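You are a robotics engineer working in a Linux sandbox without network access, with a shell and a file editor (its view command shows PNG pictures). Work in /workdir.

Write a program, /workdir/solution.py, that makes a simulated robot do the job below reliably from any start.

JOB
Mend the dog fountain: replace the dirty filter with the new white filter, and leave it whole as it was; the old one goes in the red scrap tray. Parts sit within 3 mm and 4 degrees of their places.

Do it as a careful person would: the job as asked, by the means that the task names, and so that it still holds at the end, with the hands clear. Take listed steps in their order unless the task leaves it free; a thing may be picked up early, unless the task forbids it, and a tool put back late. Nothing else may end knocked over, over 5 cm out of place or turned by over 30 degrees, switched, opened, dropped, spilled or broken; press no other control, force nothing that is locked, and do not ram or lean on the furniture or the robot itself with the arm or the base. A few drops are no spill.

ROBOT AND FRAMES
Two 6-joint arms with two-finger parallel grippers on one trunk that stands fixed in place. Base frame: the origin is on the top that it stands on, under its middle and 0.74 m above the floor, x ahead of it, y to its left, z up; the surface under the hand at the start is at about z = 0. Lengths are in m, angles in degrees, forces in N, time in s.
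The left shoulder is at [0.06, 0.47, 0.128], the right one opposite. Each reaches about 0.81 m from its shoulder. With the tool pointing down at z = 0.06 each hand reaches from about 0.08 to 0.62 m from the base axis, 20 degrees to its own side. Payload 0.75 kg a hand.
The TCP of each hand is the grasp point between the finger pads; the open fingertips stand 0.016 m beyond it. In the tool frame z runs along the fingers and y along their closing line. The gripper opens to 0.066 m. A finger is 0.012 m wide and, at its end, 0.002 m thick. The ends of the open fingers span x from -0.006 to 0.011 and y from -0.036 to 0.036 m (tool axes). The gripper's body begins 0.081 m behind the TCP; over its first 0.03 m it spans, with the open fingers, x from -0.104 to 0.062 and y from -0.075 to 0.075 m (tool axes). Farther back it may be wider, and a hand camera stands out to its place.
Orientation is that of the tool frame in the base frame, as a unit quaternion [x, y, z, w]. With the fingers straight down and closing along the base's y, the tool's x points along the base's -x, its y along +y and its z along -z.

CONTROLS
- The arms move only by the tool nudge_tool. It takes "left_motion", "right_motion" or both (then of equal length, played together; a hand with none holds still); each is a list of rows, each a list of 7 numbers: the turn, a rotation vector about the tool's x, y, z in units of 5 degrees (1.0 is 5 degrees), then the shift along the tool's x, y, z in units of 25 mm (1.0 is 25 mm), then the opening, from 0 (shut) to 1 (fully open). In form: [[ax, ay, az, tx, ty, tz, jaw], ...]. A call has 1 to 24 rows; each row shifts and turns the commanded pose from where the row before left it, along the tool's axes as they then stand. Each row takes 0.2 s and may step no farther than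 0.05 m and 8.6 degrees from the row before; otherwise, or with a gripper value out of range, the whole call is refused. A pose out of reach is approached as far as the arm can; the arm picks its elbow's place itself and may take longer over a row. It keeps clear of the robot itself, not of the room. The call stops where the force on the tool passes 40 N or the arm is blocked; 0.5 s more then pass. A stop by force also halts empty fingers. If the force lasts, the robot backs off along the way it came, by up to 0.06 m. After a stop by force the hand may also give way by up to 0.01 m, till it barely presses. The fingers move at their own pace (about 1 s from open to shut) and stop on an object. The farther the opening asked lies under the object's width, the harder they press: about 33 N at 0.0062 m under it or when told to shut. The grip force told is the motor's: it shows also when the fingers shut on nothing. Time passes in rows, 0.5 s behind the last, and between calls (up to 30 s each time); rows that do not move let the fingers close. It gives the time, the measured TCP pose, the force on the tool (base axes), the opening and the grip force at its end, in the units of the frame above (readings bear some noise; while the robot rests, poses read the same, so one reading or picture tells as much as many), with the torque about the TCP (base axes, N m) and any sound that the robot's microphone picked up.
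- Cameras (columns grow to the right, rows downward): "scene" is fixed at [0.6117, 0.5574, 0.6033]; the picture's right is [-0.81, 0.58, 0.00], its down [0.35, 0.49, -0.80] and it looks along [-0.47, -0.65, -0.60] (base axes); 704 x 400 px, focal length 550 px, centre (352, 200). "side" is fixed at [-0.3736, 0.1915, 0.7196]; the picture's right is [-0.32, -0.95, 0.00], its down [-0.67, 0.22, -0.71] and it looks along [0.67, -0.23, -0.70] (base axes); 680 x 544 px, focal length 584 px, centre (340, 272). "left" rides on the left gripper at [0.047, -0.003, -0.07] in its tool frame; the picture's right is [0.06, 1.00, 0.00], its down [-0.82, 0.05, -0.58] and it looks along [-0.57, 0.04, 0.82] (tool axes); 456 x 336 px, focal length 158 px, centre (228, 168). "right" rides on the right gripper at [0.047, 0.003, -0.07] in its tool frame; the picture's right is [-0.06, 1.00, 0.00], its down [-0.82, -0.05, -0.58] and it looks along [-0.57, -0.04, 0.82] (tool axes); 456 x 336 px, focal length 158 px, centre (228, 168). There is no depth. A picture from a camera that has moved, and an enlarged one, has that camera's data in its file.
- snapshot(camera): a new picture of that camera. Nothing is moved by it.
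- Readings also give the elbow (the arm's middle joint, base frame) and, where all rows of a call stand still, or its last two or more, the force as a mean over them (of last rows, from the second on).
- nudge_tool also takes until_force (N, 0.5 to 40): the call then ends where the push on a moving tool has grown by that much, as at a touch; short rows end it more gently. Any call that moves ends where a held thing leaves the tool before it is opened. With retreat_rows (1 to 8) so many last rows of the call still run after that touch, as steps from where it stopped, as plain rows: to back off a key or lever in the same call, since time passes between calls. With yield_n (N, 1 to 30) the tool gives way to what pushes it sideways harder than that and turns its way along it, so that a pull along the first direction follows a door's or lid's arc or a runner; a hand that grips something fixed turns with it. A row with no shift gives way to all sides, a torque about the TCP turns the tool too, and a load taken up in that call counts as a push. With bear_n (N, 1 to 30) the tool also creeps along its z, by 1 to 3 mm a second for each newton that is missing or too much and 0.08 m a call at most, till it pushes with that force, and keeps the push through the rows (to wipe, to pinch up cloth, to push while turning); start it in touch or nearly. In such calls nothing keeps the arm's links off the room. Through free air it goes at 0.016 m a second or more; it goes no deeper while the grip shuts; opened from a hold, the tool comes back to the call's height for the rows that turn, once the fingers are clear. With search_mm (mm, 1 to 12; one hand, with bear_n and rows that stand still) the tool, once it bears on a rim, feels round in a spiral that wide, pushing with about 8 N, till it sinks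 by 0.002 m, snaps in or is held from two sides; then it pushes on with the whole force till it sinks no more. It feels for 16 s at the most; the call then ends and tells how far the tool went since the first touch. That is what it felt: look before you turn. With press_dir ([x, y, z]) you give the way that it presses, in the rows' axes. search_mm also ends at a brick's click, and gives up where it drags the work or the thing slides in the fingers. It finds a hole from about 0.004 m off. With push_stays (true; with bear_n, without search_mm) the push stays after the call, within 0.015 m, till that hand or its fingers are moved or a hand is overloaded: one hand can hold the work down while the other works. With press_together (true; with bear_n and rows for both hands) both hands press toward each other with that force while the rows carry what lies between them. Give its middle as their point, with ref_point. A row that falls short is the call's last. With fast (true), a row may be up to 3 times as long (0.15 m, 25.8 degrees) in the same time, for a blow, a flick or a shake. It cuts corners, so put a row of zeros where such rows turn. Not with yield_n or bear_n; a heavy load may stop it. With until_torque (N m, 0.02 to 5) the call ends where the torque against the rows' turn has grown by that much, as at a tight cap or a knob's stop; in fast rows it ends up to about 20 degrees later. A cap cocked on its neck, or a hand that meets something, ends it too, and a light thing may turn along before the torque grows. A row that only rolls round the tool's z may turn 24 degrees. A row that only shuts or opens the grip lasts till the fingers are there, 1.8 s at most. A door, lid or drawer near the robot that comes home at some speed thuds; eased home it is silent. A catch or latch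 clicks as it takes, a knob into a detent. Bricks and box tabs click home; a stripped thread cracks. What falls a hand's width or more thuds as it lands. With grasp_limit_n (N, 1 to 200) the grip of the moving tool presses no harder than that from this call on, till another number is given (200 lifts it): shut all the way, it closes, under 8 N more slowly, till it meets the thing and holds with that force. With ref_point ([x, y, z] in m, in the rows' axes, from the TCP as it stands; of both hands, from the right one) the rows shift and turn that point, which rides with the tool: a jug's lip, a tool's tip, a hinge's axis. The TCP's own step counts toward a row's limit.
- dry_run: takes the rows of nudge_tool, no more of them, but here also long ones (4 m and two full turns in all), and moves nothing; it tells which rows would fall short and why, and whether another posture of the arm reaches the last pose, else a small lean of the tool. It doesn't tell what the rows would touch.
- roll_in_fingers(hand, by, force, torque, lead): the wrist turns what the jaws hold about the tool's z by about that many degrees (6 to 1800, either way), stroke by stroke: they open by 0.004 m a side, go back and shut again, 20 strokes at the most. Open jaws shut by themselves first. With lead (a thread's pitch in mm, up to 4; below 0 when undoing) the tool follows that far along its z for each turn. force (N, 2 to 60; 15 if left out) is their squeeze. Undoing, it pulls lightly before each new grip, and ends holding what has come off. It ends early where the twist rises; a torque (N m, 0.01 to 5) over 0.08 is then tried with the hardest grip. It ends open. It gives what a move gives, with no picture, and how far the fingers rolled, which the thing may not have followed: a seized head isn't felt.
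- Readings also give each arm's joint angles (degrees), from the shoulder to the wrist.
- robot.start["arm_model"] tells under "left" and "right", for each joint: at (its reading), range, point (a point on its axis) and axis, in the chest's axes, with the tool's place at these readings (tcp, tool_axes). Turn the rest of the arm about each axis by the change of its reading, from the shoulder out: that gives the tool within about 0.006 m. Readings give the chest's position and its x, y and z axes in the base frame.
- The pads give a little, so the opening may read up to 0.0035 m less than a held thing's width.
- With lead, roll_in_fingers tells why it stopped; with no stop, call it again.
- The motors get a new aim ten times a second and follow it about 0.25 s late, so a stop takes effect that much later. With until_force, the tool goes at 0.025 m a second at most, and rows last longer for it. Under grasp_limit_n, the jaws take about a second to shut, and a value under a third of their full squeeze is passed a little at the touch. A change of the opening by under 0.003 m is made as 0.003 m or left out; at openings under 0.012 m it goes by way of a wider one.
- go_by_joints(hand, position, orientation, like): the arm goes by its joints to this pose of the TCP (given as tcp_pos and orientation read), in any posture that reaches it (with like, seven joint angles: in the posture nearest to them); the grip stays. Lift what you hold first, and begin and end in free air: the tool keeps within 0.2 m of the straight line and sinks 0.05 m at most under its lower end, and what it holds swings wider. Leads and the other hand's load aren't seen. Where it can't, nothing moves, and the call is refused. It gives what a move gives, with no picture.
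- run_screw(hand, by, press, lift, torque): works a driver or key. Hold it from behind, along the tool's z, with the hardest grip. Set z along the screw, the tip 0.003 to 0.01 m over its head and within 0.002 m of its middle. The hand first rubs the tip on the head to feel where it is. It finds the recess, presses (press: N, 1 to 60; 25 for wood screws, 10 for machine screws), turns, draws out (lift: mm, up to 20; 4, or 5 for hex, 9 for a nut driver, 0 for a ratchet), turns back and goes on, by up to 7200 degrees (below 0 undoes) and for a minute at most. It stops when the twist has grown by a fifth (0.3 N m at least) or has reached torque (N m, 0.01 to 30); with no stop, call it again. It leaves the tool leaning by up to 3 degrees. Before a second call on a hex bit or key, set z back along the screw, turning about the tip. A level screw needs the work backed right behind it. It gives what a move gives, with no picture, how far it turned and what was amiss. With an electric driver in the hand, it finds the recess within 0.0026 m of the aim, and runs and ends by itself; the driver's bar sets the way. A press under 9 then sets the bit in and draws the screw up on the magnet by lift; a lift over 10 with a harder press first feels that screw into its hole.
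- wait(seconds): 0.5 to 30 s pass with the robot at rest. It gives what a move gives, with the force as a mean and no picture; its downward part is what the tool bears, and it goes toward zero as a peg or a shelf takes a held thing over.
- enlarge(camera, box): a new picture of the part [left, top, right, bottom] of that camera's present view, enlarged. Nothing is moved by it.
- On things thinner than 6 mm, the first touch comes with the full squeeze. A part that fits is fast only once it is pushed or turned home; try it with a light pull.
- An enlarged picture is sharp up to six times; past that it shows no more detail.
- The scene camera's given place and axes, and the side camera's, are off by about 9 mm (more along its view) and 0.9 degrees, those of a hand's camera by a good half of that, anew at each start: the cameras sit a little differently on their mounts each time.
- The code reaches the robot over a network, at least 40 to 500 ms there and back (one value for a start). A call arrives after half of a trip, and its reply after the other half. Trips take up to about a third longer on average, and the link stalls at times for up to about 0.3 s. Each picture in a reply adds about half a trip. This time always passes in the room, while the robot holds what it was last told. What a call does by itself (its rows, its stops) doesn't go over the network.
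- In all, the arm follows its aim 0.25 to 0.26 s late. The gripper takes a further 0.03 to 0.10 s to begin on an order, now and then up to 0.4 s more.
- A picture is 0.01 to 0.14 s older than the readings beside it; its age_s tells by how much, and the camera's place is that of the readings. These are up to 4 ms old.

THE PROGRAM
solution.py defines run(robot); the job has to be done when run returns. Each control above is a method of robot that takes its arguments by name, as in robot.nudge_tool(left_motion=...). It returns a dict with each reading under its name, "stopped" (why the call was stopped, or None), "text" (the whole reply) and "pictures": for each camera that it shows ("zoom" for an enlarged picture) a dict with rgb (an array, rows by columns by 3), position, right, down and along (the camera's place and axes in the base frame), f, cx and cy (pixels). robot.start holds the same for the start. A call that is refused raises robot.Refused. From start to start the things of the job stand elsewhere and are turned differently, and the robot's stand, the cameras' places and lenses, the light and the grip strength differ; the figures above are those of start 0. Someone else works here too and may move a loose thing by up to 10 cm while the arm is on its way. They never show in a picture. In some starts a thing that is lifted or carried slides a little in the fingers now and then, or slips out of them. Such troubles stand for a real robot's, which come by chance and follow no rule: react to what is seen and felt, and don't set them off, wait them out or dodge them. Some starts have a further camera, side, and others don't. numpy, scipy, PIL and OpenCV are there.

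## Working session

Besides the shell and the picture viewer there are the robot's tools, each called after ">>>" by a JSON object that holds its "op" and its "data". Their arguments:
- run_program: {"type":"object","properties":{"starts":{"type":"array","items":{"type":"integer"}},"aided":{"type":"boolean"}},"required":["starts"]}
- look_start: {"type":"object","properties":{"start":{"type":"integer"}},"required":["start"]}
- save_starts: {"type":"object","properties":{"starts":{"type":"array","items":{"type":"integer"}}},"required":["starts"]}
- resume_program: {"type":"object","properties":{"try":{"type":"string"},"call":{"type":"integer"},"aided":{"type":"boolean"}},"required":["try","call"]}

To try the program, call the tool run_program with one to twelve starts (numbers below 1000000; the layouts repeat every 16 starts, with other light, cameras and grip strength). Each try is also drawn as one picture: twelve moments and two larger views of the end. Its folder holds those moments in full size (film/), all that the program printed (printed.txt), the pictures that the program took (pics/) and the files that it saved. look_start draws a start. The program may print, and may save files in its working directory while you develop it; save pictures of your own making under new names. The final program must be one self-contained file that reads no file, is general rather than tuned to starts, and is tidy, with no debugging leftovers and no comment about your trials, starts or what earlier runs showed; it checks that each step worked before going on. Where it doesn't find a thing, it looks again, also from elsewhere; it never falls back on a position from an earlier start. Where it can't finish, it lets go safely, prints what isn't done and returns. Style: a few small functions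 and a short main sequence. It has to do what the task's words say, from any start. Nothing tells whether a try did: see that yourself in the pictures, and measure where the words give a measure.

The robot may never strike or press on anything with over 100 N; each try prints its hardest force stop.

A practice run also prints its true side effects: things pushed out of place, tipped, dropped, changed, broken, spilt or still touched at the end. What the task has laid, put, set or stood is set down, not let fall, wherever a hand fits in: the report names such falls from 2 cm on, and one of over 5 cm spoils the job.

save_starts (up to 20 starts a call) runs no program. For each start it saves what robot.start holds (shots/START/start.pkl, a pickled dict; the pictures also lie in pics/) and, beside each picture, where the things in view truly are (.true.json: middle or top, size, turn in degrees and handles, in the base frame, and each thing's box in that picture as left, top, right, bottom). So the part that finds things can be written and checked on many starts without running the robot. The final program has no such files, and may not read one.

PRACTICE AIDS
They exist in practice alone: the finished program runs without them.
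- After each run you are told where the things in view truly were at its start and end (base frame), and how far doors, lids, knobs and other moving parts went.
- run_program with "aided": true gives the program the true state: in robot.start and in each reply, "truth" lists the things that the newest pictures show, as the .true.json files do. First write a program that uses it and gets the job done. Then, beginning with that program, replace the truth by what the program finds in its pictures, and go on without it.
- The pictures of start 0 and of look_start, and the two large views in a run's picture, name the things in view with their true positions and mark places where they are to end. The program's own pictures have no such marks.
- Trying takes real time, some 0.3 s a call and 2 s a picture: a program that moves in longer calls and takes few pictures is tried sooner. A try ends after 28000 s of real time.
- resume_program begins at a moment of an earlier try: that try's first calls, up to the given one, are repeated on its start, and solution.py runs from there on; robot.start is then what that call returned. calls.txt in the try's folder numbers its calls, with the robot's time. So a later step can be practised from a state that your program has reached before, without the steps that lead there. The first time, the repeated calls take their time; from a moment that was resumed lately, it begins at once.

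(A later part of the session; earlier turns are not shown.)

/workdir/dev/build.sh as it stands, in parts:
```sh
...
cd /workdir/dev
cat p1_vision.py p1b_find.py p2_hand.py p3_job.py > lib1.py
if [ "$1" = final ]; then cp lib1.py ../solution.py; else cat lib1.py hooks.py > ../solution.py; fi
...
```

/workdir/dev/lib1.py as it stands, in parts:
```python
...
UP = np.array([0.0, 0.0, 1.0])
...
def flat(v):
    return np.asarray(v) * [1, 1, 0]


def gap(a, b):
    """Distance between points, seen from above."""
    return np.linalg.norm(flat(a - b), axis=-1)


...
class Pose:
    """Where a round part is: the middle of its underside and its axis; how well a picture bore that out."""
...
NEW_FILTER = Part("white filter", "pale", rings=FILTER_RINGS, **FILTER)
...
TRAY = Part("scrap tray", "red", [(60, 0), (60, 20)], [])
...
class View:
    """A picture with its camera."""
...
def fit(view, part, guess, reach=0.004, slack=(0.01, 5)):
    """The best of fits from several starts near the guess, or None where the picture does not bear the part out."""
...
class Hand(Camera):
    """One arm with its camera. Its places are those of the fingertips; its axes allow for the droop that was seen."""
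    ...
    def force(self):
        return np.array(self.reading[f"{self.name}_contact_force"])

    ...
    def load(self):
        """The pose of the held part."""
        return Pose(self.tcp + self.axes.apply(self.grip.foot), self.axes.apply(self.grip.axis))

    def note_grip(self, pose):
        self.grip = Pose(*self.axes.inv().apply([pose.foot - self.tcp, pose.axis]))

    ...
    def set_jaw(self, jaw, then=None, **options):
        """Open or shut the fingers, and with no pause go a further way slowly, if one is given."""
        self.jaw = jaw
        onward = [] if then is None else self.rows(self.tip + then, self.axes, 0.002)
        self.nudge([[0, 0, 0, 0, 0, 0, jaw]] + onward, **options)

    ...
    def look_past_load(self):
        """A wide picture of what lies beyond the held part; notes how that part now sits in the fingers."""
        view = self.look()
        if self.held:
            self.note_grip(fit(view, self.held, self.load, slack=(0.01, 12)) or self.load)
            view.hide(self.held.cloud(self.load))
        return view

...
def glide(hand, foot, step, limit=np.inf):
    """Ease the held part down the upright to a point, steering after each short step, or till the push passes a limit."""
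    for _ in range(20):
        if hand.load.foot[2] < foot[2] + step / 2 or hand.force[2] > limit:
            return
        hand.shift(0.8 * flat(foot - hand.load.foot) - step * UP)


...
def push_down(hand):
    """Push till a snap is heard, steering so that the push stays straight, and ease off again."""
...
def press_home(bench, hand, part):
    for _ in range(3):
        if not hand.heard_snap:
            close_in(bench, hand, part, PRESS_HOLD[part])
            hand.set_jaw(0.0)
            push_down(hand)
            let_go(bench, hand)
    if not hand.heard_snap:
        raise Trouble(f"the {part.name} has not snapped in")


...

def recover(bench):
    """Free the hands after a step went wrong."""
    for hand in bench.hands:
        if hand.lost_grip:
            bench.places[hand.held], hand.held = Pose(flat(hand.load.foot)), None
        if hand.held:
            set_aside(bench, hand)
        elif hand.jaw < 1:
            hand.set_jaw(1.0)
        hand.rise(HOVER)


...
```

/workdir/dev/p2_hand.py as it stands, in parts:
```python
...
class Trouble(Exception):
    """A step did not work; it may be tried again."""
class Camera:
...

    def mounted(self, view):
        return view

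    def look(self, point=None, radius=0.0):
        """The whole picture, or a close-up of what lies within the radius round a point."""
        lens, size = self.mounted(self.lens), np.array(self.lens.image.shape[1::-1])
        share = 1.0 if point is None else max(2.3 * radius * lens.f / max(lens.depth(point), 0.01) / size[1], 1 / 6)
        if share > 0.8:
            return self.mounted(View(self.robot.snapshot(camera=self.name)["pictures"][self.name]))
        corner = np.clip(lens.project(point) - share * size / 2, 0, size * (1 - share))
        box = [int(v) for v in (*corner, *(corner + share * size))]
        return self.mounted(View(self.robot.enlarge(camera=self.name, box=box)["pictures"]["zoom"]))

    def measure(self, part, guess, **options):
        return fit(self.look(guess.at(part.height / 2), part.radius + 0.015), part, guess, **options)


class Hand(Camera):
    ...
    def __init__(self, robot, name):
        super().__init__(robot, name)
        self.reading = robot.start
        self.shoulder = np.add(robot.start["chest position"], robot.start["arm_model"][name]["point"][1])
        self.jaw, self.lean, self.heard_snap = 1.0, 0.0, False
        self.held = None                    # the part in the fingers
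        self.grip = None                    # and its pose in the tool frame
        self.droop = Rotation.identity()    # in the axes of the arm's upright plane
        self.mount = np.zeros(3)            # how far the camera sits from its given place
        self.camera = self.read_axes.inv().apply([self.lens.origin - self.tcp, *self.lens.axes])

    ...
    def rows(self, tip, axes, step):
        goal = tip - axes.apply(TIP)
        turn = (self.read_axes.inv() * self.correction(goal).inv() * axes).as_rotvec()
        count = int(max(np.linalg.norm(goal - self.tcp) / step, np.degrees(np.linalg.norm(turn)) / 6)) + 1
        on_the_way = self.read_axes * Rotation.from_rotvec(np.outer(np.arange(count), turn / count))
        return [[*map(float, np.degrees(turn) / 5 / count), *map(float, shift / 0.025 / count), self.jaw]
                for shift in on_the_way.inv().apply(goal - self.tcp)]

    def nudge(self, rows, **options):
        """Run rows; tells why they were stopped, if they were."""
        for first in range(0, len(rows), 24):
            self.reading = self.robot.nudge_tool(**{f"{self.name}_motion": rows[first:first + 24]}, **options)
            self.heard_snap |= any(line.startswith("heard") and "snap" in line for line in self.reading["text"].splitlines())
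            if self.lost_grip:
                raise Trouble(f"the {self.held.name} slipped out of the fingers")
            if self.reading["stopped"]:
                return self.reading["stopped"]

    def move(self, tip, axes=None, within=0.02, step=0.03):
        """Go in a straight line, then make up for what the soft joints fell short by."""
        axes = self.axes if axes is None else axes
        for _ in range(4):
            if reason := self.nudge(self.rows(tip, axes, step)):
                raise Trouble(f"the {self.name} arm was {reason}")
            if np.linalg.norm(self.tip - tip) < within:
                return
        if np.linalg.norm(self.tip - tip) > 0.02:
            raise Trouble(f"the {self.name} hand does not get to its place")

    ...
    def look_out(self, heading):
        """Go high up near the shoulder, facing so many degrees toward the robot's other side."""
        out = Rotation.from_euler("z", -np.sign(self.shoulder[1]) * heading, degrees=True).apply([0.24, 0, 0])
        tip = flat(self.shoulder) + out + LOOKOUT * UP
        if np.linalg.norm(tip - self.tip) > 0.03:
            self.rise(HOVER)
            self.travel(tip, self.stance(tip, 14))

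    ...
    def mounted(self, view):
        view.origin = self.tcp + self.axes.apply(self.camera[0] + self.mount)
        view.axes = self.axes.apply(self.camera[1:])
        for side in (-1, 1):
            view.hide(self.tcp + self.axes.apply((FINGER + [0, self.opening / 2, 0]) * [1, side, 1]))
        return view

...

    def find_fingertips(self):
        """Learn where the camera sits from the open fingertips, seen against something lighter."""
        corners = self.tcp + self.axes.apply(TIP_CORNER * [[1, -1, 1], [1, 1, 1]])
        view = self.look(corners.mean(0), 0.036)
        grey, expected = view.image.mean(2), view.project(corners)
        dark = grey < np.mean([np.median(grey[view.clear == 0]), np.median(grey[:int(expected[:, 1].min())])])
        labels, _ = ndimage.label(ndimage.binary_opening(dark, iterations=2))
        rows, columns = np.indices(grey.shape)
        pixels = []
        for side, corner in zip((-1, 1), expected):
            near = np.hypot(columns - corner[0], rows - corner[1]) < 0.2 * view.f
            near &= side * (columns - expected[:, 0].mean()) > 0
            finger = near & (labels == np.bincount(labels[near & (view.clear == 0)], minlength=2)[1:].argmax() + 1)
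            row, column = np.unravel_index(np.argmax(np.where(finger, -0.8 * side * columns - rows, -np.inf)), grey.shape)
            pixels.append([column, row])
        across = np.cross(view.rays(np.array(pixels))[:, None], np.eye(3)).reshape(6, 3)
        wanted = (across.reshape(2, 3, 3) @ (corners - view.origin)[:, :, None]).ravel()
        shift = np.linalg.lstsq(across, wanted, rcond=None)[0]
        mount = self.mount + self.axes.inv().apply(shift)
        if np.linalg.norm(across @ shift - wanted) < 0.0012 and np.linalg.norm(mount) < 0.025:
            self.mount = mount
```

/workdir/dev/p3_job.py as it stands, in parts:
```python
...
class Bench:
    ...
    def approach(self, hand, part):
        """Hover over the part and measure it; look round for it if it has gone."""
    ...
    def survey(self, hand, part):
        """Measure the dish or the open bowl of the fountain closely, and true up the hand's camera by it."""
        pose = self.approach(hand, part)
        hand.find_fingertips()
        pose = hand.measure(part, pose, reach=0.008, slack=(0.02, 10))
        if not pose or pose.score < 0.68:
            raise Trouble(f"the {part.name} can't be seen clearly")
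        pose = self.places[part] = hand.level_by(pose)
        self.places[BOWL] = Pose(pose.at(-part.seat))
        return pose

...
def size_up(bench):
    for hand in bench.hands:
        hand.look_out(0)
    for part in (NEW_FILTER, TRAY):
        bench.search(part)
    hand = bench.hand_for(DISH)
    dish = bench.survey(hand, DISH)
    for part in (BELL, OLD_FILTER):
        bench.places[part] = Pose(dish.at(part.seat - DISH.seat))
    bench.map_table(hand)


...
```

View /tmp/a.png

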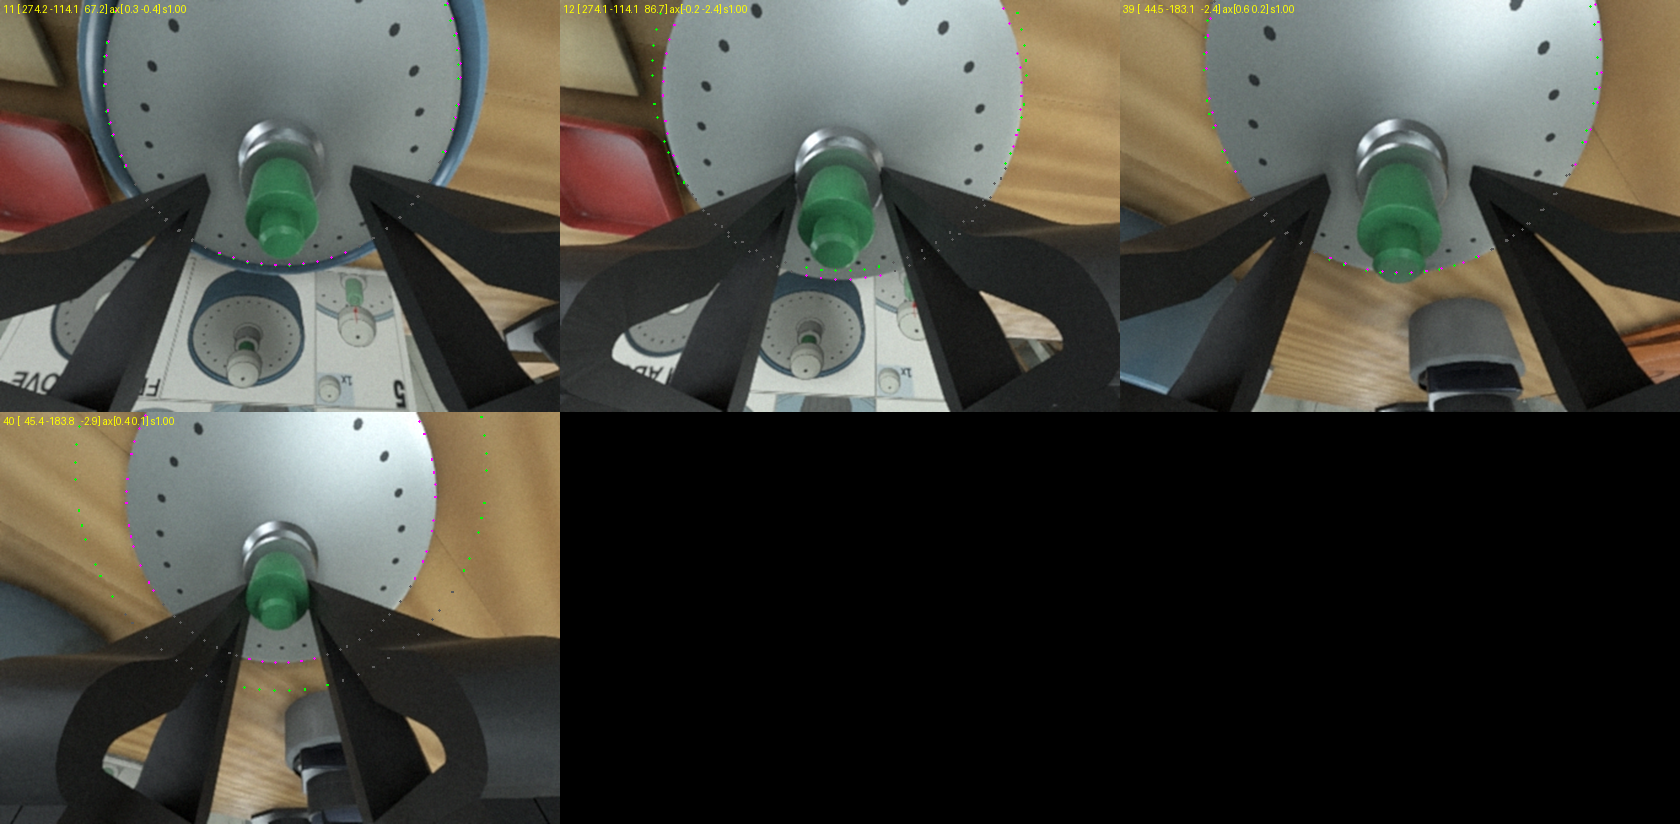

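```bash
cd /workdir/dev; cp p2_hand.py old/p2_hand_046.py; cp p3_job.py old/p3_job_046.py
python3 - <<'E'
import re
s=open('p2_hand.py').read()
s=s.replace('''    def mounted(self, view):
        return view

    def look(self, point=None, radius=0.0):''','''    def mounted(self, view):
        return view

    def heed(self, reply):
        return reply

    def look(self, point=None, radius=0.0):''')
s=s.replace('''            return self.mounted(View(self.robot.snapshot(camera=self.name)["pictures"][self.name]))
''','''            return self.mounted(View(self.heed(self.robot.snapshot(camera=self.name))["pictures"][self.name]))
''')
s=s.replace('''        return self.mounted(View(self.robot.enlarge(camera=self.name, box=box)["pictures"]["zoom"]))
''','''        return self.mounted(View(self.heed(self.robot.enlarge(camera=self.name, box=box))["pictures"]["zoom"]))
''')
old=s[s.index('    def nudge(self, rows'):s.index('    def move(self, tip')]
new='''    def heed(self, reply):
        """Take in the readings of a reply, and check the grip by them."""
        before, self.reading = self.tip, reply
        self.heard_snap |= any(line.startswith("heard") and "snap" in line for line in reply["text"].splitlines())
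        if self.lost_grip:
            self.slipped_at = before
            raise Trouble(f"the {self.held.name} slipped out of the fingers")
        return reply

    def nudge(self, rows, **options):
        """Run rows; tells why they were stopped, if they were."""
        for first in range(0, len(rows), 24):
            reply = self.heed(self.robot.nudge_tool(**{f"{self.name}_motion": rows[first:first + 24]}, **options))
            if reply["stopped"]:
                return reply["stopped"]

'''
s=s.replace(old,new)
s=s.replace('''        self.grip = None                    # and its pose in the tool frame
''','''        self.grip = None                    # and its pose in the tool frame
        self.slipped_at = None              # where the fingertips last were with a part that they have lost
''')
s=s.replace('''    def find_fingertips(self):
        """Learn where the camera sits from the open fingertips, seen against something lighter."""
''','''    def sight_fingertips(self):
        """The camera's mount, going by the open fingertips against something lighter; None if that makes no sense."""
''')
s=s.replace('''        if np.linalg.norm(across @ shift - wanted) < 0.0012 and np.linalg.norm(mount) < 0.025:
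            self.mount = mount
''','''        if np.linalg.norm(across @ shift - wanted) < 0.002 and np.linalg.norm(mount) < 0.025:
            return mount

    def true_up(self):
        """Learn where the camera sits, from two sightings of the fingertips that agree against different backgrounds."""
        mounts = []
        for heading in range(0, 91, 15):
            if (mount := self.sight_fingertips()) is not None:
                if agreeing := [other for other in mounts if np.linalg.norm(other - mount) < 0.001]:
                    self.mount = np.mean(agreeing + [mount], axis=0)
                    return
                mounts.append(mount)
            self.look_out(heading)
        raise Trouble(f"the {self.name} camera does not show its fingertips clearly")
''')
open('p2_hand.py','w').write(s)
s=open('p3_job.py').read()
s=s.replace('''        """Measure the dish or the open bowl of the fountain closely, and true up the hand's camera by it."""
        pose = self.approach(hand, part)
        hand.find_fingertips()
        pose = hand.measure(part, pose, reach=0.008, slack=(0.02, 10))
''','''        """Measure the dish or the open bowl of the fountain closely, and level the hand by it."""
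        pose = hand.measure(part, self.approach(hand, part), reach=0.008, slack=(0.02, 10))
''')
s=s.replace('''    for hand in bench.hands:
        hand.look_out(0)
    for part in (NEW_FILTER, TRAY):''','''    for hand in bench.hands:
        hand.true_up()
        hand.look_out(0)
    for part in (NEW_FILTER, TRAY):''')
open('p3_job.py','w').write(s)
E
cat build.sh; cat r_head.py; cat x1.py | head -30
```

```text
#!/bin/bash
cd /workdir/dev
cat p1_vision.py p1b_find.py p2_hand.py p3_job.py > lib1.py
if [ "$1" = final ]; then cp lib1.py ../solution.py; else cat lib1.py hooks.py > ../solution.py; fi
python3 -c "import runpy; runpy.run_path('/workdir/solution.py')" && wc -l ../solution.py

def fresh(robot):
    """dev: make a resumed robot look like a start"""
    spy = Spy(robot)
    start = dict(robot.start); pics = {}
    for c in ('scene', 'side', 'left', 'right'):
        try:
            r = spy.snapshot(camera=c); pics[c] = r['pictures'][c]
        except robot.Refused: pass
    start['pictures'] = pics
    if 'arm_model' not in start:
        start['arm_model'] = pickle.load(open('/workdir/shots/0/start.pkl', 'rb'))['arm_model']
    spy.start = start
    return spy
def finish():
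    print('\n'.join(l[:200] for l in STATE['lines'] if any(w in l for w in SHOW)))
    open('log.txt', 'w').write('\n'.join(STATE['lines']) + '\n')
    pickle.dump(STATE['recs'], open('recs.pkl', 'wb'))
SHOW = ('TEXT', 'let_go bowl')
def run(robot):
    try: experiment(fresh(robot))
    except Exception: print(traceback.format_exc()[-900:])
    finish()
SHOW=('TEXT', 'let_go bowl', '< touch_down')
def experiment(robot):
    bench = Bench(robot)
    hand = bench.hands[1]; hand.jaw = 0.0; hand.held = BELL
    hand.grip = Pose(np.array([0.0025, 0, 0.0187]), -UP)
    hand.look_past_load()
    bench.places[DISH] = Pose(np.array([0.216, -0.1595, 0.0584])); bench.places[BOWL] = Pose(np.array([0.216, -0.1595, -0.0036]))
    bench.places[OLD_FILTER] = Pose(np.array([0.216, -0.1595, 0.0364]))
    for part in (NEW_FILTER, TRAY): bench.search(part)
    hand.rise(0.26)
    bench.map_table(hand)
    set_aside(bench, hand); print('unit', bench.spout_in_bell)
    for _, *step in STEPS[2:]:
        if not attempt(bench, *step): break
    attempt(bench, withdraw)
```

```bash
cd /workdir/dev; ./build.sh; cat > x2.py <<'E'

def run(robot):
    out = []
    hands = [Hand(robot, n) for n in ('left', 'right')]
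    out.append(str(sorted(robot.snapshot(camera='left').keys())))
    for hand in hands:
        for heading in [None, 0, 15, 30, 60, 90]:
            if heading is not None: hand.look_out(heading)
            m = hand.sight_fingertips()
            out.append(f"{hand.name} {heading} {None if m is None else np.round(m*1000,1)}")
        hand.look_out(0)
    open('log.txt', 'w').write('\n'.join(out) + '\n')
E
cat lib1.py x2.py > ../solution.py
```

```text
988 ../solution.py
```

>>> {"op": "run_program", "data": {"starts": [34,35,26,33,39,41,42,43]}}

```text
start 34: the program crashed; ended at 1 s after 2 calls; force stops 0; side effects: none; picture: runs/047_start34/film.png
truly, at the start (base frame, m): dog fountain bowl middle [0.273, -0.113, 0.039], turned -61.0 degrees; white filter middle [0.334, -0.356, 0.017], turned -50.0 degrees; fountain drinking dish middle [0.273, -0.113, 0.075], turned -61.0 degrees; fountain spout middle [0.273, -0.113, 0.095], turned -61.0 degrees; fountain bell middle [0.273, -0.113, 0.13], turned -61.0 degrees; scrap tray top [0.479, -0.222, 0.004], turned -49.0 degrees; filter board middle [0.378, -0.315, 0.004], turned -45.0 degrees; red scrap tray middle [0.479, -0.222, 0.013], turned -49.0 degrees
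truly, at the end (base frame, m): dog fountain bowl middle [0.273, -0.113, 0.039], turned -61.0 degrees; white filter middle [0.334, -0.356, 0.017], turned -50.0 degrees; fountain drinking dish middle [0.273, -0.113, 0.075], turned -61.0 degrees; fountain spout middle [0.273, -0.113, 0.095], turned -61.0 degrees; fountain bell middle [0.273, -0.113, 0.13], turned -61.0 degrees; scrap tray top [0.479, -0.222, 0.004], turned -49.0 degrees; filter board middle [0.378, -0.315, 0.004], turned -45.0 degrees; red scrap tray middle [0.479, -0.222, 0.013], turned -49.0 degrees
Traceback (most recent call last):
  File "solution.py", line 933, in run
    m = hand.sight_fingertips()
  File "solution.py", line 571, in sight_fingertips
    view = self.look(corners.mean(0), 0.036)
  File "solution.py", line 387, in look
    return self.mounted(View(self.heed(self.robot.enlarge(camera=self.name, box=box))["pictures"]["zoom"]))
           ~~~~~~~~~~~~^^^^^^^^^^^^^^^^^^^^^^^^^^^^^^^^^^^^^^^^^^^^^^^^^^^^^^^^^^^^^^^^^^^^^^^^^^^^^^^^^^^^
  File "solution.py", line 548, in mounted
    view.origin = self.tcp + self.axes.apply(self.camera[0] + self.mount)
                  ^^^^^^^^
  File "solution.py", line 410, in tcp
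    return np.array(self.reading[f"{self.name}_tcp_pos"])
                    ~~~~~~~~~~~~^^^^^^^^^^^^^^^^^^^^^^^^
KeyError: 'left_tcp_pos'

start 35: the program crashed; ended at 1 s after 2 calls; force stops 0; side effects: none; picture: runs/047_start35/film.png
truly, at the start (base frame, m): dog fountain bowl middle [0.218, -0.053, 0.039], turned 64.0 degrees; white filter middle [0.137, 0.161, 0.018], turned 113.0 degrees; fountain drinking dish middle [0.218, -0.053, 0.075], turned 64.0 degrees; fountain spout middle [0.218, -0.053, 0.095], turned 64.0 degrees; fountain bell middle [0.218, -0.053, 0.13], turned 64.0 degrees; scrap tray top [0.013, 0.205, 0.004], turned 84.0 degrees; filter board middle [0.156, 0.194, 0.004], turned 96.0 degrees; red scrap tray middle [0.013, 0.205, 0.013], turned 84.0 degrees
truly, at the end (base frame, m): dog fountain bowl middle [0.218, -0.053, 0.039], turned 64.0 degrees; white filter middle [0.137, 0.161, 0.018], turned 113.0 degrees; fountain drinking dish middle [0.218, -0.053, 0.075], turned 64.0 degrees; fountain spout middle [0.218, -0.053, 0.095], turned 64.0 degrees; fountain bell middle [0.218, -0.053, 0.13], turned 64.0 degrees; scrap tray top [0.013, 0.205, 0.004], turned 84.0 degrees; filter board middle [0.156, 0.194, 0.004], turned 96.0 degrees; red scrap tray middle [0.013, 0.205, 0.013], turned 84.0 degrees
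Traceback (most recent call last):
  File "solution.py", line 933, in run
    m = hand.sight_fingertips()
  File "solution.py", line 571, in sight_fingertips
    view = self.look(corners.mean(0), 0.036)
  File "solution.py", line 387, in look
    return self.mounted(View(self.heed(self.robot.enlarge(camera=self.name, box=box))["pictures"]["zoom"]))
           ~~~~~~~~~~~~^^^^^^^^^^^^^^^^^^^^^^^^^^^^^^^^^^^^^^^^^^^^^^^^^^^^^^^^^^^^^^^^^^^^^^^^^^^^^^^^^^^^
  File "solution.py", line 548, in mounted
    view.origin = self.tcp + self.axes.apply(self.camera[0] + self.mount)
                  ^^^^^^^^
  File "solution.py", line 410, in tcp
    return np.array(self.reading[f"{self.name}_tcp_pos"])
                    ~~~~~~~~~~~~^^^^^^^^^^^^^^^^^^^^^^^^
KeyError: 'left_tcp_pos'

start 26: the program crashed; ended at 0 s after 2 calls; force stops 0; side effects: none; picture: runs/047_start26/film.png
truly, at the start (base frame, m): dog fountain bowl middle [0.184, -0.079, 0.039], turned 77.0 degrees; white filter middle [0.222, 0.131, 0.015], turned -171.0 degrees; fountain drinking dish middle [0.184, -0.079, 0.075], turned 77.0 degrees; fountain bell middle [0.184, -0.079, 0.13], turned 77.0 degrees; scrap tray top [0.014, 0.206, 0.004], turned 85.0 degrees; filter board middle [0.155, 0.19, 0.004], turned 90.0 degrees; red scrap tray middle [0.014, 0.206, 0.013], turned 85.0 degrees
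truly, at the end (base frame, m): dog fountain bowl middle [0.184, -0.079, 0.039], turned 77.0 degrees; white filter middle [0.222, 0.131, 0.015], turned -171.0 degrees; fountain drinking dish middle [0.184, -0.079, 0.075], turned 77.0 degrees; fountain bell middle [0.184, -0.079, 0.13], turned 77.0 degrees; scrap tray top [0.014, 0.206, 0.004], turned 85.0 degrees; filter board middle [0.155, 0.19, 0.004], turned 90.0 degrees; red scrap tray middle [0.014, 0.206, 0.013], turned 85.0 degrees
Traceback (most recent call last):
  File "solution.py", line 933, in run
    m = hand.sight_fingertips()
  File "solution.py", line 571, in sight_fingertips
    view = self.look(corners.mean(0), 0.036)
  File "solution.py", line 387, in look
    return self.mounted(View(self.heed(self.robot.enlarge(camera=self.name, box=box))["pictures"]["zoom"]))
           ~~~~~~~~~~~~^^^^^^^^^^^^^^^^^^^^^^^^^^^^^^^^^^^^^^^^^^^^^^^^^^^^^^^^^^^^^^^^^^^^^^^^^^^^^^^^^^^^
  File "solution.py", line 548, in mounted
    view.origin = self.tcp + self.axes.apply(self.camera[0] + self.mount)
                  ^^^^^^^^
  File "solution.py", line 410, in tcp
    return np.array(self.reading[f"{self.name}_tcp_pos"])
                    ~~~~~~~~~~~~^^^^^^^^^^^^^^^^^^^^^^^^
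KeyError: 'left_tcp_pos'

start 33: the program crashed; ended at 2 s after 2 calls; force stops 0; side effects: none; picture: runs/047_start33/film.png
truly, at the start (base frame, m): dog fountain bowl middle [0.175, -0.066, 0.039], turned 90.0 degrees; white filter middle [0.179, 0.208, 0.018], turned 152.0 degrees; fountain drinking dish middle [0.175, -0.066, 0.075], turned 90.0 degrees; fountain spout middle [0.175, -0.066, 0.095], turned 90.0 degrees; fountain bell middle [0.175, -0.066, 0.13], turned 90.0 degrees; scrap tray top [0.01, 0.187, 0.004], turned 87.0 degrees; filter board middle [0.159, 0.185, 0.004], turned 69.0 degrees; red scrap tray middle [0.01, 0.187, 0.013], turned 87.0 degrees
truly, at the end (base frame, m): dog fountain bowl middle [0.175, -0.066, 0.039], turned 90.0 degrees; white filter middle [0.179, 0.208, 0.018], turned 152.0 degrees; fountain drinking dish middle [0.175, -0.066, 0.075], turned 90.0 degrees; fountain spout middle [0.175, -0.066, 0.095], turned 90.0 degrees; fountain bell middle [0.175, -0.066, 0.13], turned 90.0 degrees; scrap tray top [0.01, 0.187, 0.004], turned 87.0 degrees; filter board middle [0.159, 0.185, 0.004], turned 69.0 degrees; red scrap tray middle [0.01, 0.187, 0.013], turned 87.0 degrees
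Traceback (most recent call last):
  File "solution.py", line 933, in run
    m = hand.sight_fingertips()
  File "solution.py", line 571, in sight_fingertips
    view = self.look(corners.mean(0), 0.036)
  File "solution.py", line 387, in look
    return self.mounted(View(self.heed(self.robot.enlarge(camera=self.name, box=box))["pictures"]["zoom"]))
           ~~~~~~~~~~~~^^^^^^^^^^^^^^^^^^^^^^^^^^^^^^^^^^^^^^^^^^^^^^^^^^^^^^^^^^^^^^^^^^^^^^^^^^^^^^^^^^^^
  File "solution.py", line 548, in mounted
    view.origin = self.tcp + self.axes.apply(self.camera[0] + self.mount)
                  ^^^^^^^^
  File "solution.py", line 410, in tcp
    return np.array(self.reading[f"{self.name}_tcp_pos"])
                    ~~~~~~~~~~~~^^^^^^^^^^^^^^^^^^^^^^^^
KeyError: 'left_tcp_pos'

start 39: the program crashed; ended at 0 s after 2 calls; force stops 0; side effects: none; picture: runs/047_start39/film.png
truly, at the start (base frame, m): dog fountain bowl middle [0.172, -0.044, 0.039], turned 96.0 degrees; white filter middle [0.179, 0.227, 0.017], turned 50.0 degrees; fountain drinking dish middle [0.172, -0.044, 0.075], turned 96.0 degrees; fountain spout middle [0.172, -0.044, 0.095], turned 96.0 degrees; fountain bell middle [0.172, -0.044, 0.13], turned 96.0 degrees; scrap tray top [0.014, 0.18, 0.004], turned 92.0 degrees; filter board middle [0.153, 0.164, 0.004], turned 94.0 degrees; red scrap tray middle [0.014, 0.18, 0.013], turned 92.0 degrees
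truly, at the end (base frame, m): dog fountain bowl middle [0.172, -0.044, 0.039], turned 96.0 degrees; white filter middle [0.179, 0.227, 0.017], turned 50.0 degrees; fountain drinking dish middle [0.172, -0.044, 0.075], turned 96.0 degrees; fountain spout middle [0.172, -0.044, 0.095], turned 96.0 degrees; fountain bell middle [0.172, -0.044, 0.13], turned 96.0 degrees; scrap tray top [0.014, 0.18, 0.004], turned 92.0 degrees; filter board middle [0.153, 0.164, 0.004], turned 94.0 degrees; red scrap tray middle [0.014, 0.18, 0.013], turned 92.0 degrees
Traceback (most recent call last):
  File "solution.py", line 933, in run
    m = hand.sight_fingertips()
  File "solution.py", line 571, in sight_fingertips
    view = self.look(corners.mean(0), 0.036)
  File "solution.py", line 387, in look
    return self.mounted(View(self.heed(self.robot.enlarge(camera=self.name, box=box))["pictures"]["zoom"]))
           ~~~~~~~~~~~~^^^^^^^^^^^^^^^^^^^^^^^^^^^^^^^^^^^^^^^^^^^^^^^^^^^^^^^^^^^^^^^^^^^^^^^^^^^^^^^^^^^^
  File "solution.py", line 548, in mounted
    view.origin = self.tcp + self.axes.apply(self.camera[0] + self.mount)
                  ^^^^^^^^
  File "solution.py", line 410, in tcp
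    return np.array(self.reading[f"{self.name}_tcp_pos"])
                    ~~~~~~~~~~~~^^^^^^^^^^^^^^^^^^^^^^^^
KeyError: 'left_tcp_pos'

start 41: the program crashed; ended at 0 s after 2 calls; force stops 0; side effects: none; picture: runs/047_start41/film.png
truly, at the start (base frame, m): dog fountain bowl middle [0.213, -0.129, 0.039], turned 61.0 degrees; white filter middle [0.19, 0.147, 0.018], turned -82.0 degrees; fountain drinking dish middle [0.213, -0.129, 0.075], turned 61.0 degrees; fountain spout middle [0.213, -0.129, 0.095], turned 61.0 degrees; fountain bell middle [0.213, -0.129, 0.13], turned 61.0 degrees; scrap tray top [0.014, 0.206, 0.004], turned 84.0 degrees; filter board middle [0.153, 0.171, 0.004], turned 88.0 degrees; orange t-shirt middle [0.38, -0.561, 0.011], its own corners (two of the hem, then the upper outer ends) [[0.26, -0.585, 0.013], [0.262, -0.52, 0.009], [0.348, -0.491, 0.009], [0.347, -0.634, 0.011]], the middle of its top edge [0.255, -0.564, 0.008], 27% lying open; red scrap tray middle [0.014, 0.206, 0.013], turned 84.0 degrees
truly, at the end (base frame, m): dog fountain bowl middle [0.213, -0.129, 0.039], turned 61.0 degrees; white filter middle [0.19, 0.147, 0.018], turned -82.0 degrees; fountain drinking dish middle [0.213, -0.129, 0.075], turned 61.0 degrees; fountain spout middle [0.213, -0.129, 0.095], turned 61.0 degrees; fountain bell middle [0.213, -0.129, 0.13], turned 61.0 degrees; scrap tray top [0.014, 0.206, 0.004], turned 84.0 degrees; filter board middle [0.153, 0.171, 0.004], turned 88.0 degrees; orange t-shirt middle [0.38, -0.561, 0.011], its own corners (two of the hem, then the upper outer ends) [[0.26, -0.585, 0.013], [0.262, -0.52, 0.009], [0.348, -0.491, 0.009], [0.347, -0.634, 0.011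]], the middle of its top edge [0.255, -0.564, 0.008], 27% lying open; red scrap tray middle [0.014, 0.206, 0.013], turned 84.0 degrees
Traceback (most recent call last):
  File "solution.py", line 933, in run
    m = hand.sight_fingertips()
  File "solution.py", line 571, in sight_fingertips
    view = self.look(corners.mean(0), 0.036)
  File "solution.py", line 387, in look
    return self.mounted(View(self.heed(self.robot.enlarge(camera=self.name, box=box))["pictures"]["zoom"]))
           ~~~~~~~~~~~~^^^^^^^^^^^^^^^^^^^^^^^^^^^^^^^^^^^^^^^^^^^^^^^^^^^^^^^^^^^^^^^^^^^^^^^^^^^^^^^^^^^^
  File "solution.py", line 548, in mounted
    view.origin = self.tcp + self.axes.apply(self.camera[0] + self.mount)
                  ^^^^^^^^
  File "solution.py", line 410, in tcp
    return np.array(self.reading[f"{self.name}_tcp_pos"])
                    ~~~~~~~~~~~~^^^^^^^^^^^^^^^^^^^^^^^^
KeyError: 'left_tcp_pos'

start 42: the program crashed; ended at 1 s after 2 calls; force stops 0; side effects: none; picture: runs/047_start42/film.png
truly, at the start (base frame, m): dog fountain bowl middle [0.184, -0.079, 0.039], turned 77.0 degrees; white filter middle [0.222, 0.131, 0.015], turned -171.0 degrees; fountain drinking dish middle [0.184, -0.079, 0.075], turned 77.0 degrees; fountain spout middle [0.184, -0.079, 0.095], turned 77.0 degrees; fountain bell middle [0.184, -0.079, 0.13], turned 77.0 degrees; scrap tray top [0.014, 0.206, 0.004], turned 85.0 degrees; filter board middle [0.155, 0.19, 0.004], turned 90.0 degrees; red scrap tray middle [0.014, 0.206, 0.013], turned 85.0 degrees; orange t-shirt middle [0.38, -0.561, 0.011], its own corners (two of the hem, then the upper outer ends) [[0.26, -0.585, 0.013], [0.262, -0.52, 0.009], [0.348, -0.491, 0.009], [0.347, -0.634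, 0.011]], the middle of its top edge [0.255, -0.564, 0.008], 27% lying open
truly, at the end (base frame, m): dog fountain bowl middle [0.184, -0.079, 0.039], turned 77.0 degrees; white filter middle [0.222, 0.131, 0.015], turned -171.0 degrees; fountain drinking dish middle [0.184, -0.079, 0.075], turned 77.0 degrees; fountain spout middle [0.184, -0.079, 0.095], turned 77.0 degrees; fountain bell middle [0.184, -0.079, 0.13], turned 77.0 degrees; scrap tray top [0.014, 0.206, 0.004], turned 85.0 degrees; filter board middle [0.155, 0.19, 0.004], turned 90.0 degrees; red scrap tray middle [0.014, 0.206, 0.013], turned 85.0 degrees; orange t-shirt middle [0.38, -0.561, 0.011], its own corners (two of the hem, then the upper outer ends) [[0.26, -0.585, 0.013], [0.262, -0.52, 0.009], [0.348, -0.491, 0.009], [0.347, -0.634, 0.011]], the middle of its top edge [0.255, -0.564, 0.008], 27% lying open
Traceback (most recent call last):
  File "solution.py", line 933, in run
    m = hand.sight_fingertips()
  File "solution.py", line 571, in sight_fingertips
    view = self.look(corners.mean(0), 0.036)
  File "solution.py", line 387, in look
    return self.mounted(View(self.heed(self.robot.enlarge(camera=self.name, box=box))["pictures"]["zoom"]))
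           ~~~~~~~~~~~~^^^^^^^^^^^^^^^^^^^^^^^^^^^^^^^^^^^^^^^^^^^^^^^^^^^^^^^^^^^^^^^^^^^^^^^^^^^^^^^^^^^^
  File "solution.py", line 548, in mounted
    view.origin = self.tcp + self.axes.apply(self.camera[0] + self.mount)
                  ^^^^^^^^
  File "solution.py", line 410, in tcp
    return np.array(self.reading[f"{self.name}_tcp_pos"])
                    ~~~~~~~~~~~~^^^^^^^^^^^^^^^^^^^^^^^^
KeyError: 'left_tcp_pos'

start 43: the program crashed; ended at 1 s after 2 calls; force stops 0; side effects: none; picture: runs/047_start43/film.png
truly, at the start (base frame, m): dog fountain bowl middle [0.14, -0.114, 0.039], turned -61.0 degrees; white filter middle [0.239, -0.261, 0.017], turned -147.0 degrees; fountain drinking dish middle [0.14, -0.114, 0.075], turned -61.0 degrees; fountain spout middle [0.14, -0.114, 0.095], turned -61.0 degrees; fountain bell middle [0.14, -0.114, 0.13], turned -61.0 degrees; scrap tray top [0.418, -0.129, 0.004], turned -31.0 degrees; filter board middle [0.308, -0.244, 0.004], turned -45.0 degrees; dog fountain leaflet middle [0.276, 0.164, 0.133], turned -45.0 degrees
truly, at the end (base frame, m): dog fountain bowl middle [0.14, -0.114, 0.039], turned -61.0 degrees; white filter middle [0.239, -0.261, 0.017], turned -147.0 degrees; fountain drinking dish middle [0.14, -0.114, 0.075], turned -61.0 degrees; fountain spout middle [0.14, -0.114, 0.095], turned -61.0 degrees; fountain bell middle [0.14, -0.114, 0.13], turned -61.0 degrees; scrap tray top [0.418, -0.129, 0.004], turned -31.0 degrees; filter board middle [0.308, -0.244, 0.004], turned -45.0 degrees; dog fountain leaflet middle [0.276, 0.164, 0.133], turned -45.0 degrees
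Traceback (most recent call last):
  File "solution.py", line 933, in run
    m = hand.sight_fingertips()
  File "solution.py", line 571, in sight_fingertips
    view = self.look(corners.mean(0), 0.036)
  File "solution.py", line 387, in look
    return self.mounted(View(self.heed(self.robot.enlarge(camera=self.name, box=box))["pictures"]["zoom"]))
           ~~~~~~~~~~~~^^^^^^^^^^^^^^^^^^^^^^^^^^^^^^^^^^^^^^^^^^^^^^^^^^^^^^^^^^^^^^^^^^^^^^^^^^^^^^^^^^^^
  File "solution.py", line 548, in mounted
    view.origin = self.tcp + self.axes.apply(self.camera[0] + self.mount)
                  ^^^^^^^^
  File "solution.py", line 410, in tcp
    return np.array(self.reading[f"{self.name}_tcp_pos"])
                    ~~~~~~~~~~~~^^^^^^^^^^^^^^^^^^^^^^^^
KeyError: 'left_tcp_pos'
```

```bash
cd /workdir/dev
python3 - <<'E'
s=open('p2_hand.py').read()
s=s.replace('''    def heed(self, reply):
        return reply

''','')
s=s.replace('View(self.heed(self.robot.snapshot(camera=self.name))["pictures"]','View(self.robot.snapshot(camera=self.name)["pictures"]')
s=s.replace('View(self.heed(self.robot.enlarge(camera=self.name, box=box))["pictures"]','View(self.robot.enlarge(camera=self.name, box=box)["pictures"]')
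old=s[s.index('    def heed(self, reply)'):s.index('    def move(self, tip')]
new='''    def nudge(self, rows, **options):
        """Run rows; tells why they were stopped, if they were."""
        for first in range(0, len(rows), 24):
            if self.held:
                self.last_held_at = self.load.foot
            self.reading = self.robot.nudge_tool(**{f"{self.name}_motion": rows[first:first + 24]}, **options)
            self.heard_snap |= any(line.startswith("heard") and "snap" in line for line in self.reading["text"].splitlines())
            if self.lost_grip:
                raise Trouble(f"the {self.held.name} slipped out of the fingers")
            if self.reading["stopped"]:
                return self.reading["stopped"]

'''
s=s.replace(old,new)
s=s.replace('''        self.slipped_at = None              # where the fingertips last were with a part that they have lost
''','''        self.last_held_at = None            # where it was before the latest move
''')
s=s.replace('''            self.note_grip(fit(view, self.held, self.load, slack=(0.01, 12)) or self.load)
''','''            pose = fit(view, self.held, self.load, slack=(0.01, 12))
            if not pose or np.linalg.norm(pose.foot - self.load.foot) > 0.008:
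                self.set_jaw(0.0)   # the fingers tell whether it has slipped out
            self.note_grip(pose or self.load)
''')
open('p2_hand.py','w').write(s)
s=open('p3_job.py').read()
s=s.replace('''def recover(bench):
    """Free the hands after a step went wrong."""
    for hand in bench.hands:
        if hand.lost_grip:
            bench.places[hand.held], hand.held = Pose(flat(hand.load.foot)), None
''','''def return_spout(hand):
    """Fingers that lose the dish may shut on its spout and draw that out: lower it the way that it came."""
    if hand.opening > 0.008 and gap(hand.load.foot, hand.last_held_at) < 0.015:
        glide(hand, hand.last_held_at + 0.05 * UP, 0.01)
        glide(hand, hand.last_held_at, 0.003, hand.force[2] + 6)


def recover(bench):
    """Free the hands after a step went wrong."""
    for hand in bench.hands:
        if hand.lost_grip:
            bench.places[hand.held], hand.held = Pose(flat(hand.load.foot)), None
            return_spout(hand)
''')
s=s.replace('''            hand.set_jaw(0.0)
            push_down(hand)
''','''            hand.set_jaw(0.0)
            if hand.opening < 0.008:
                raise Trouble(f"the fingers find nothing to press the {part.name} home by")
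            push_down(hand)
''')
open('p3_job.py','w').write(s)
E
./build.sh; sed -i '/sorted(robot.snapshot/d' x2.py; cat lib1.py x2.py > ../solution.py
```

```text
994 ../solution.py
```

>>> {"op": "run_program", "data": {"starts": [34]}}

```text
start 34: the program ran to its end; ended at 31 s after 23 calls; force stops 0; side effects: none; picture: runs/048_start34/film.png
truly, at the start (base frame, m): dog fountain bowl middle [0.273, -0.113, 0.039], turned -61.0 degrees; white filter middle [0.334, -0.356, 0.017], turned -50.0 degrees; fountain drinking dish middle [0.273, -0.113, 0.075], turned -61.0 degrees; fountain spout middle [0.273, -0.113, 0.095], turned -61.0 degrees; fountain bell middle [0.273, -0.113, 0.13], turned -61.0 degrees; scrap tray top [0.479, -0.222, 0.004], turned -49.0 degrees; filter board middle [0.378, -0.315, 0.004], turned -45.0 degrees; red scrap tray middle [0.479, -0.222, 0.013], turned -49.0 degrees
truly, at the end (base frame, m): dog fountain bowl middle [0.273, -0.113, 0.039], turned -61.0 degrees; white filter middle [0.334, -0.356, 0.017], turned -50.0 degrees; fountain drinking dish middle [0.273, -0.113, 0.075], turned -61.0 degrees; fountain spout middle [0.273, -0.113, 0.095], turned -61.0 degrees; fountain bell middle [0.273, -0.113, 0.13], turned -61.0 degrees; scrap tray top [0.479, -0.222, 0.004], turned -49.0 degrees; filter board middle [0.378, -0.315, 0.004], turned -45.0 degrees
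```

```bash
cd /workdir; cat runs/048_start34/log.txt
```

```text
left None [-0.5  4.5  5.1]
left 0 [-0.5  4.5  5.1]
left 15 [-0.2  5.3  3.6]
left 30 [-0.8  4.6  5.2]
left 60 [-0.8  4.4  5.6]
left 90 [-0.8  4.6  5.2]
right None None
right 0 [-1.9 -0.1  7.9]
right 15 None
right 30 [-1.9 -0.1  7.9]
right 60 None
right 90 [-1.7 -0.3  7.6]
```

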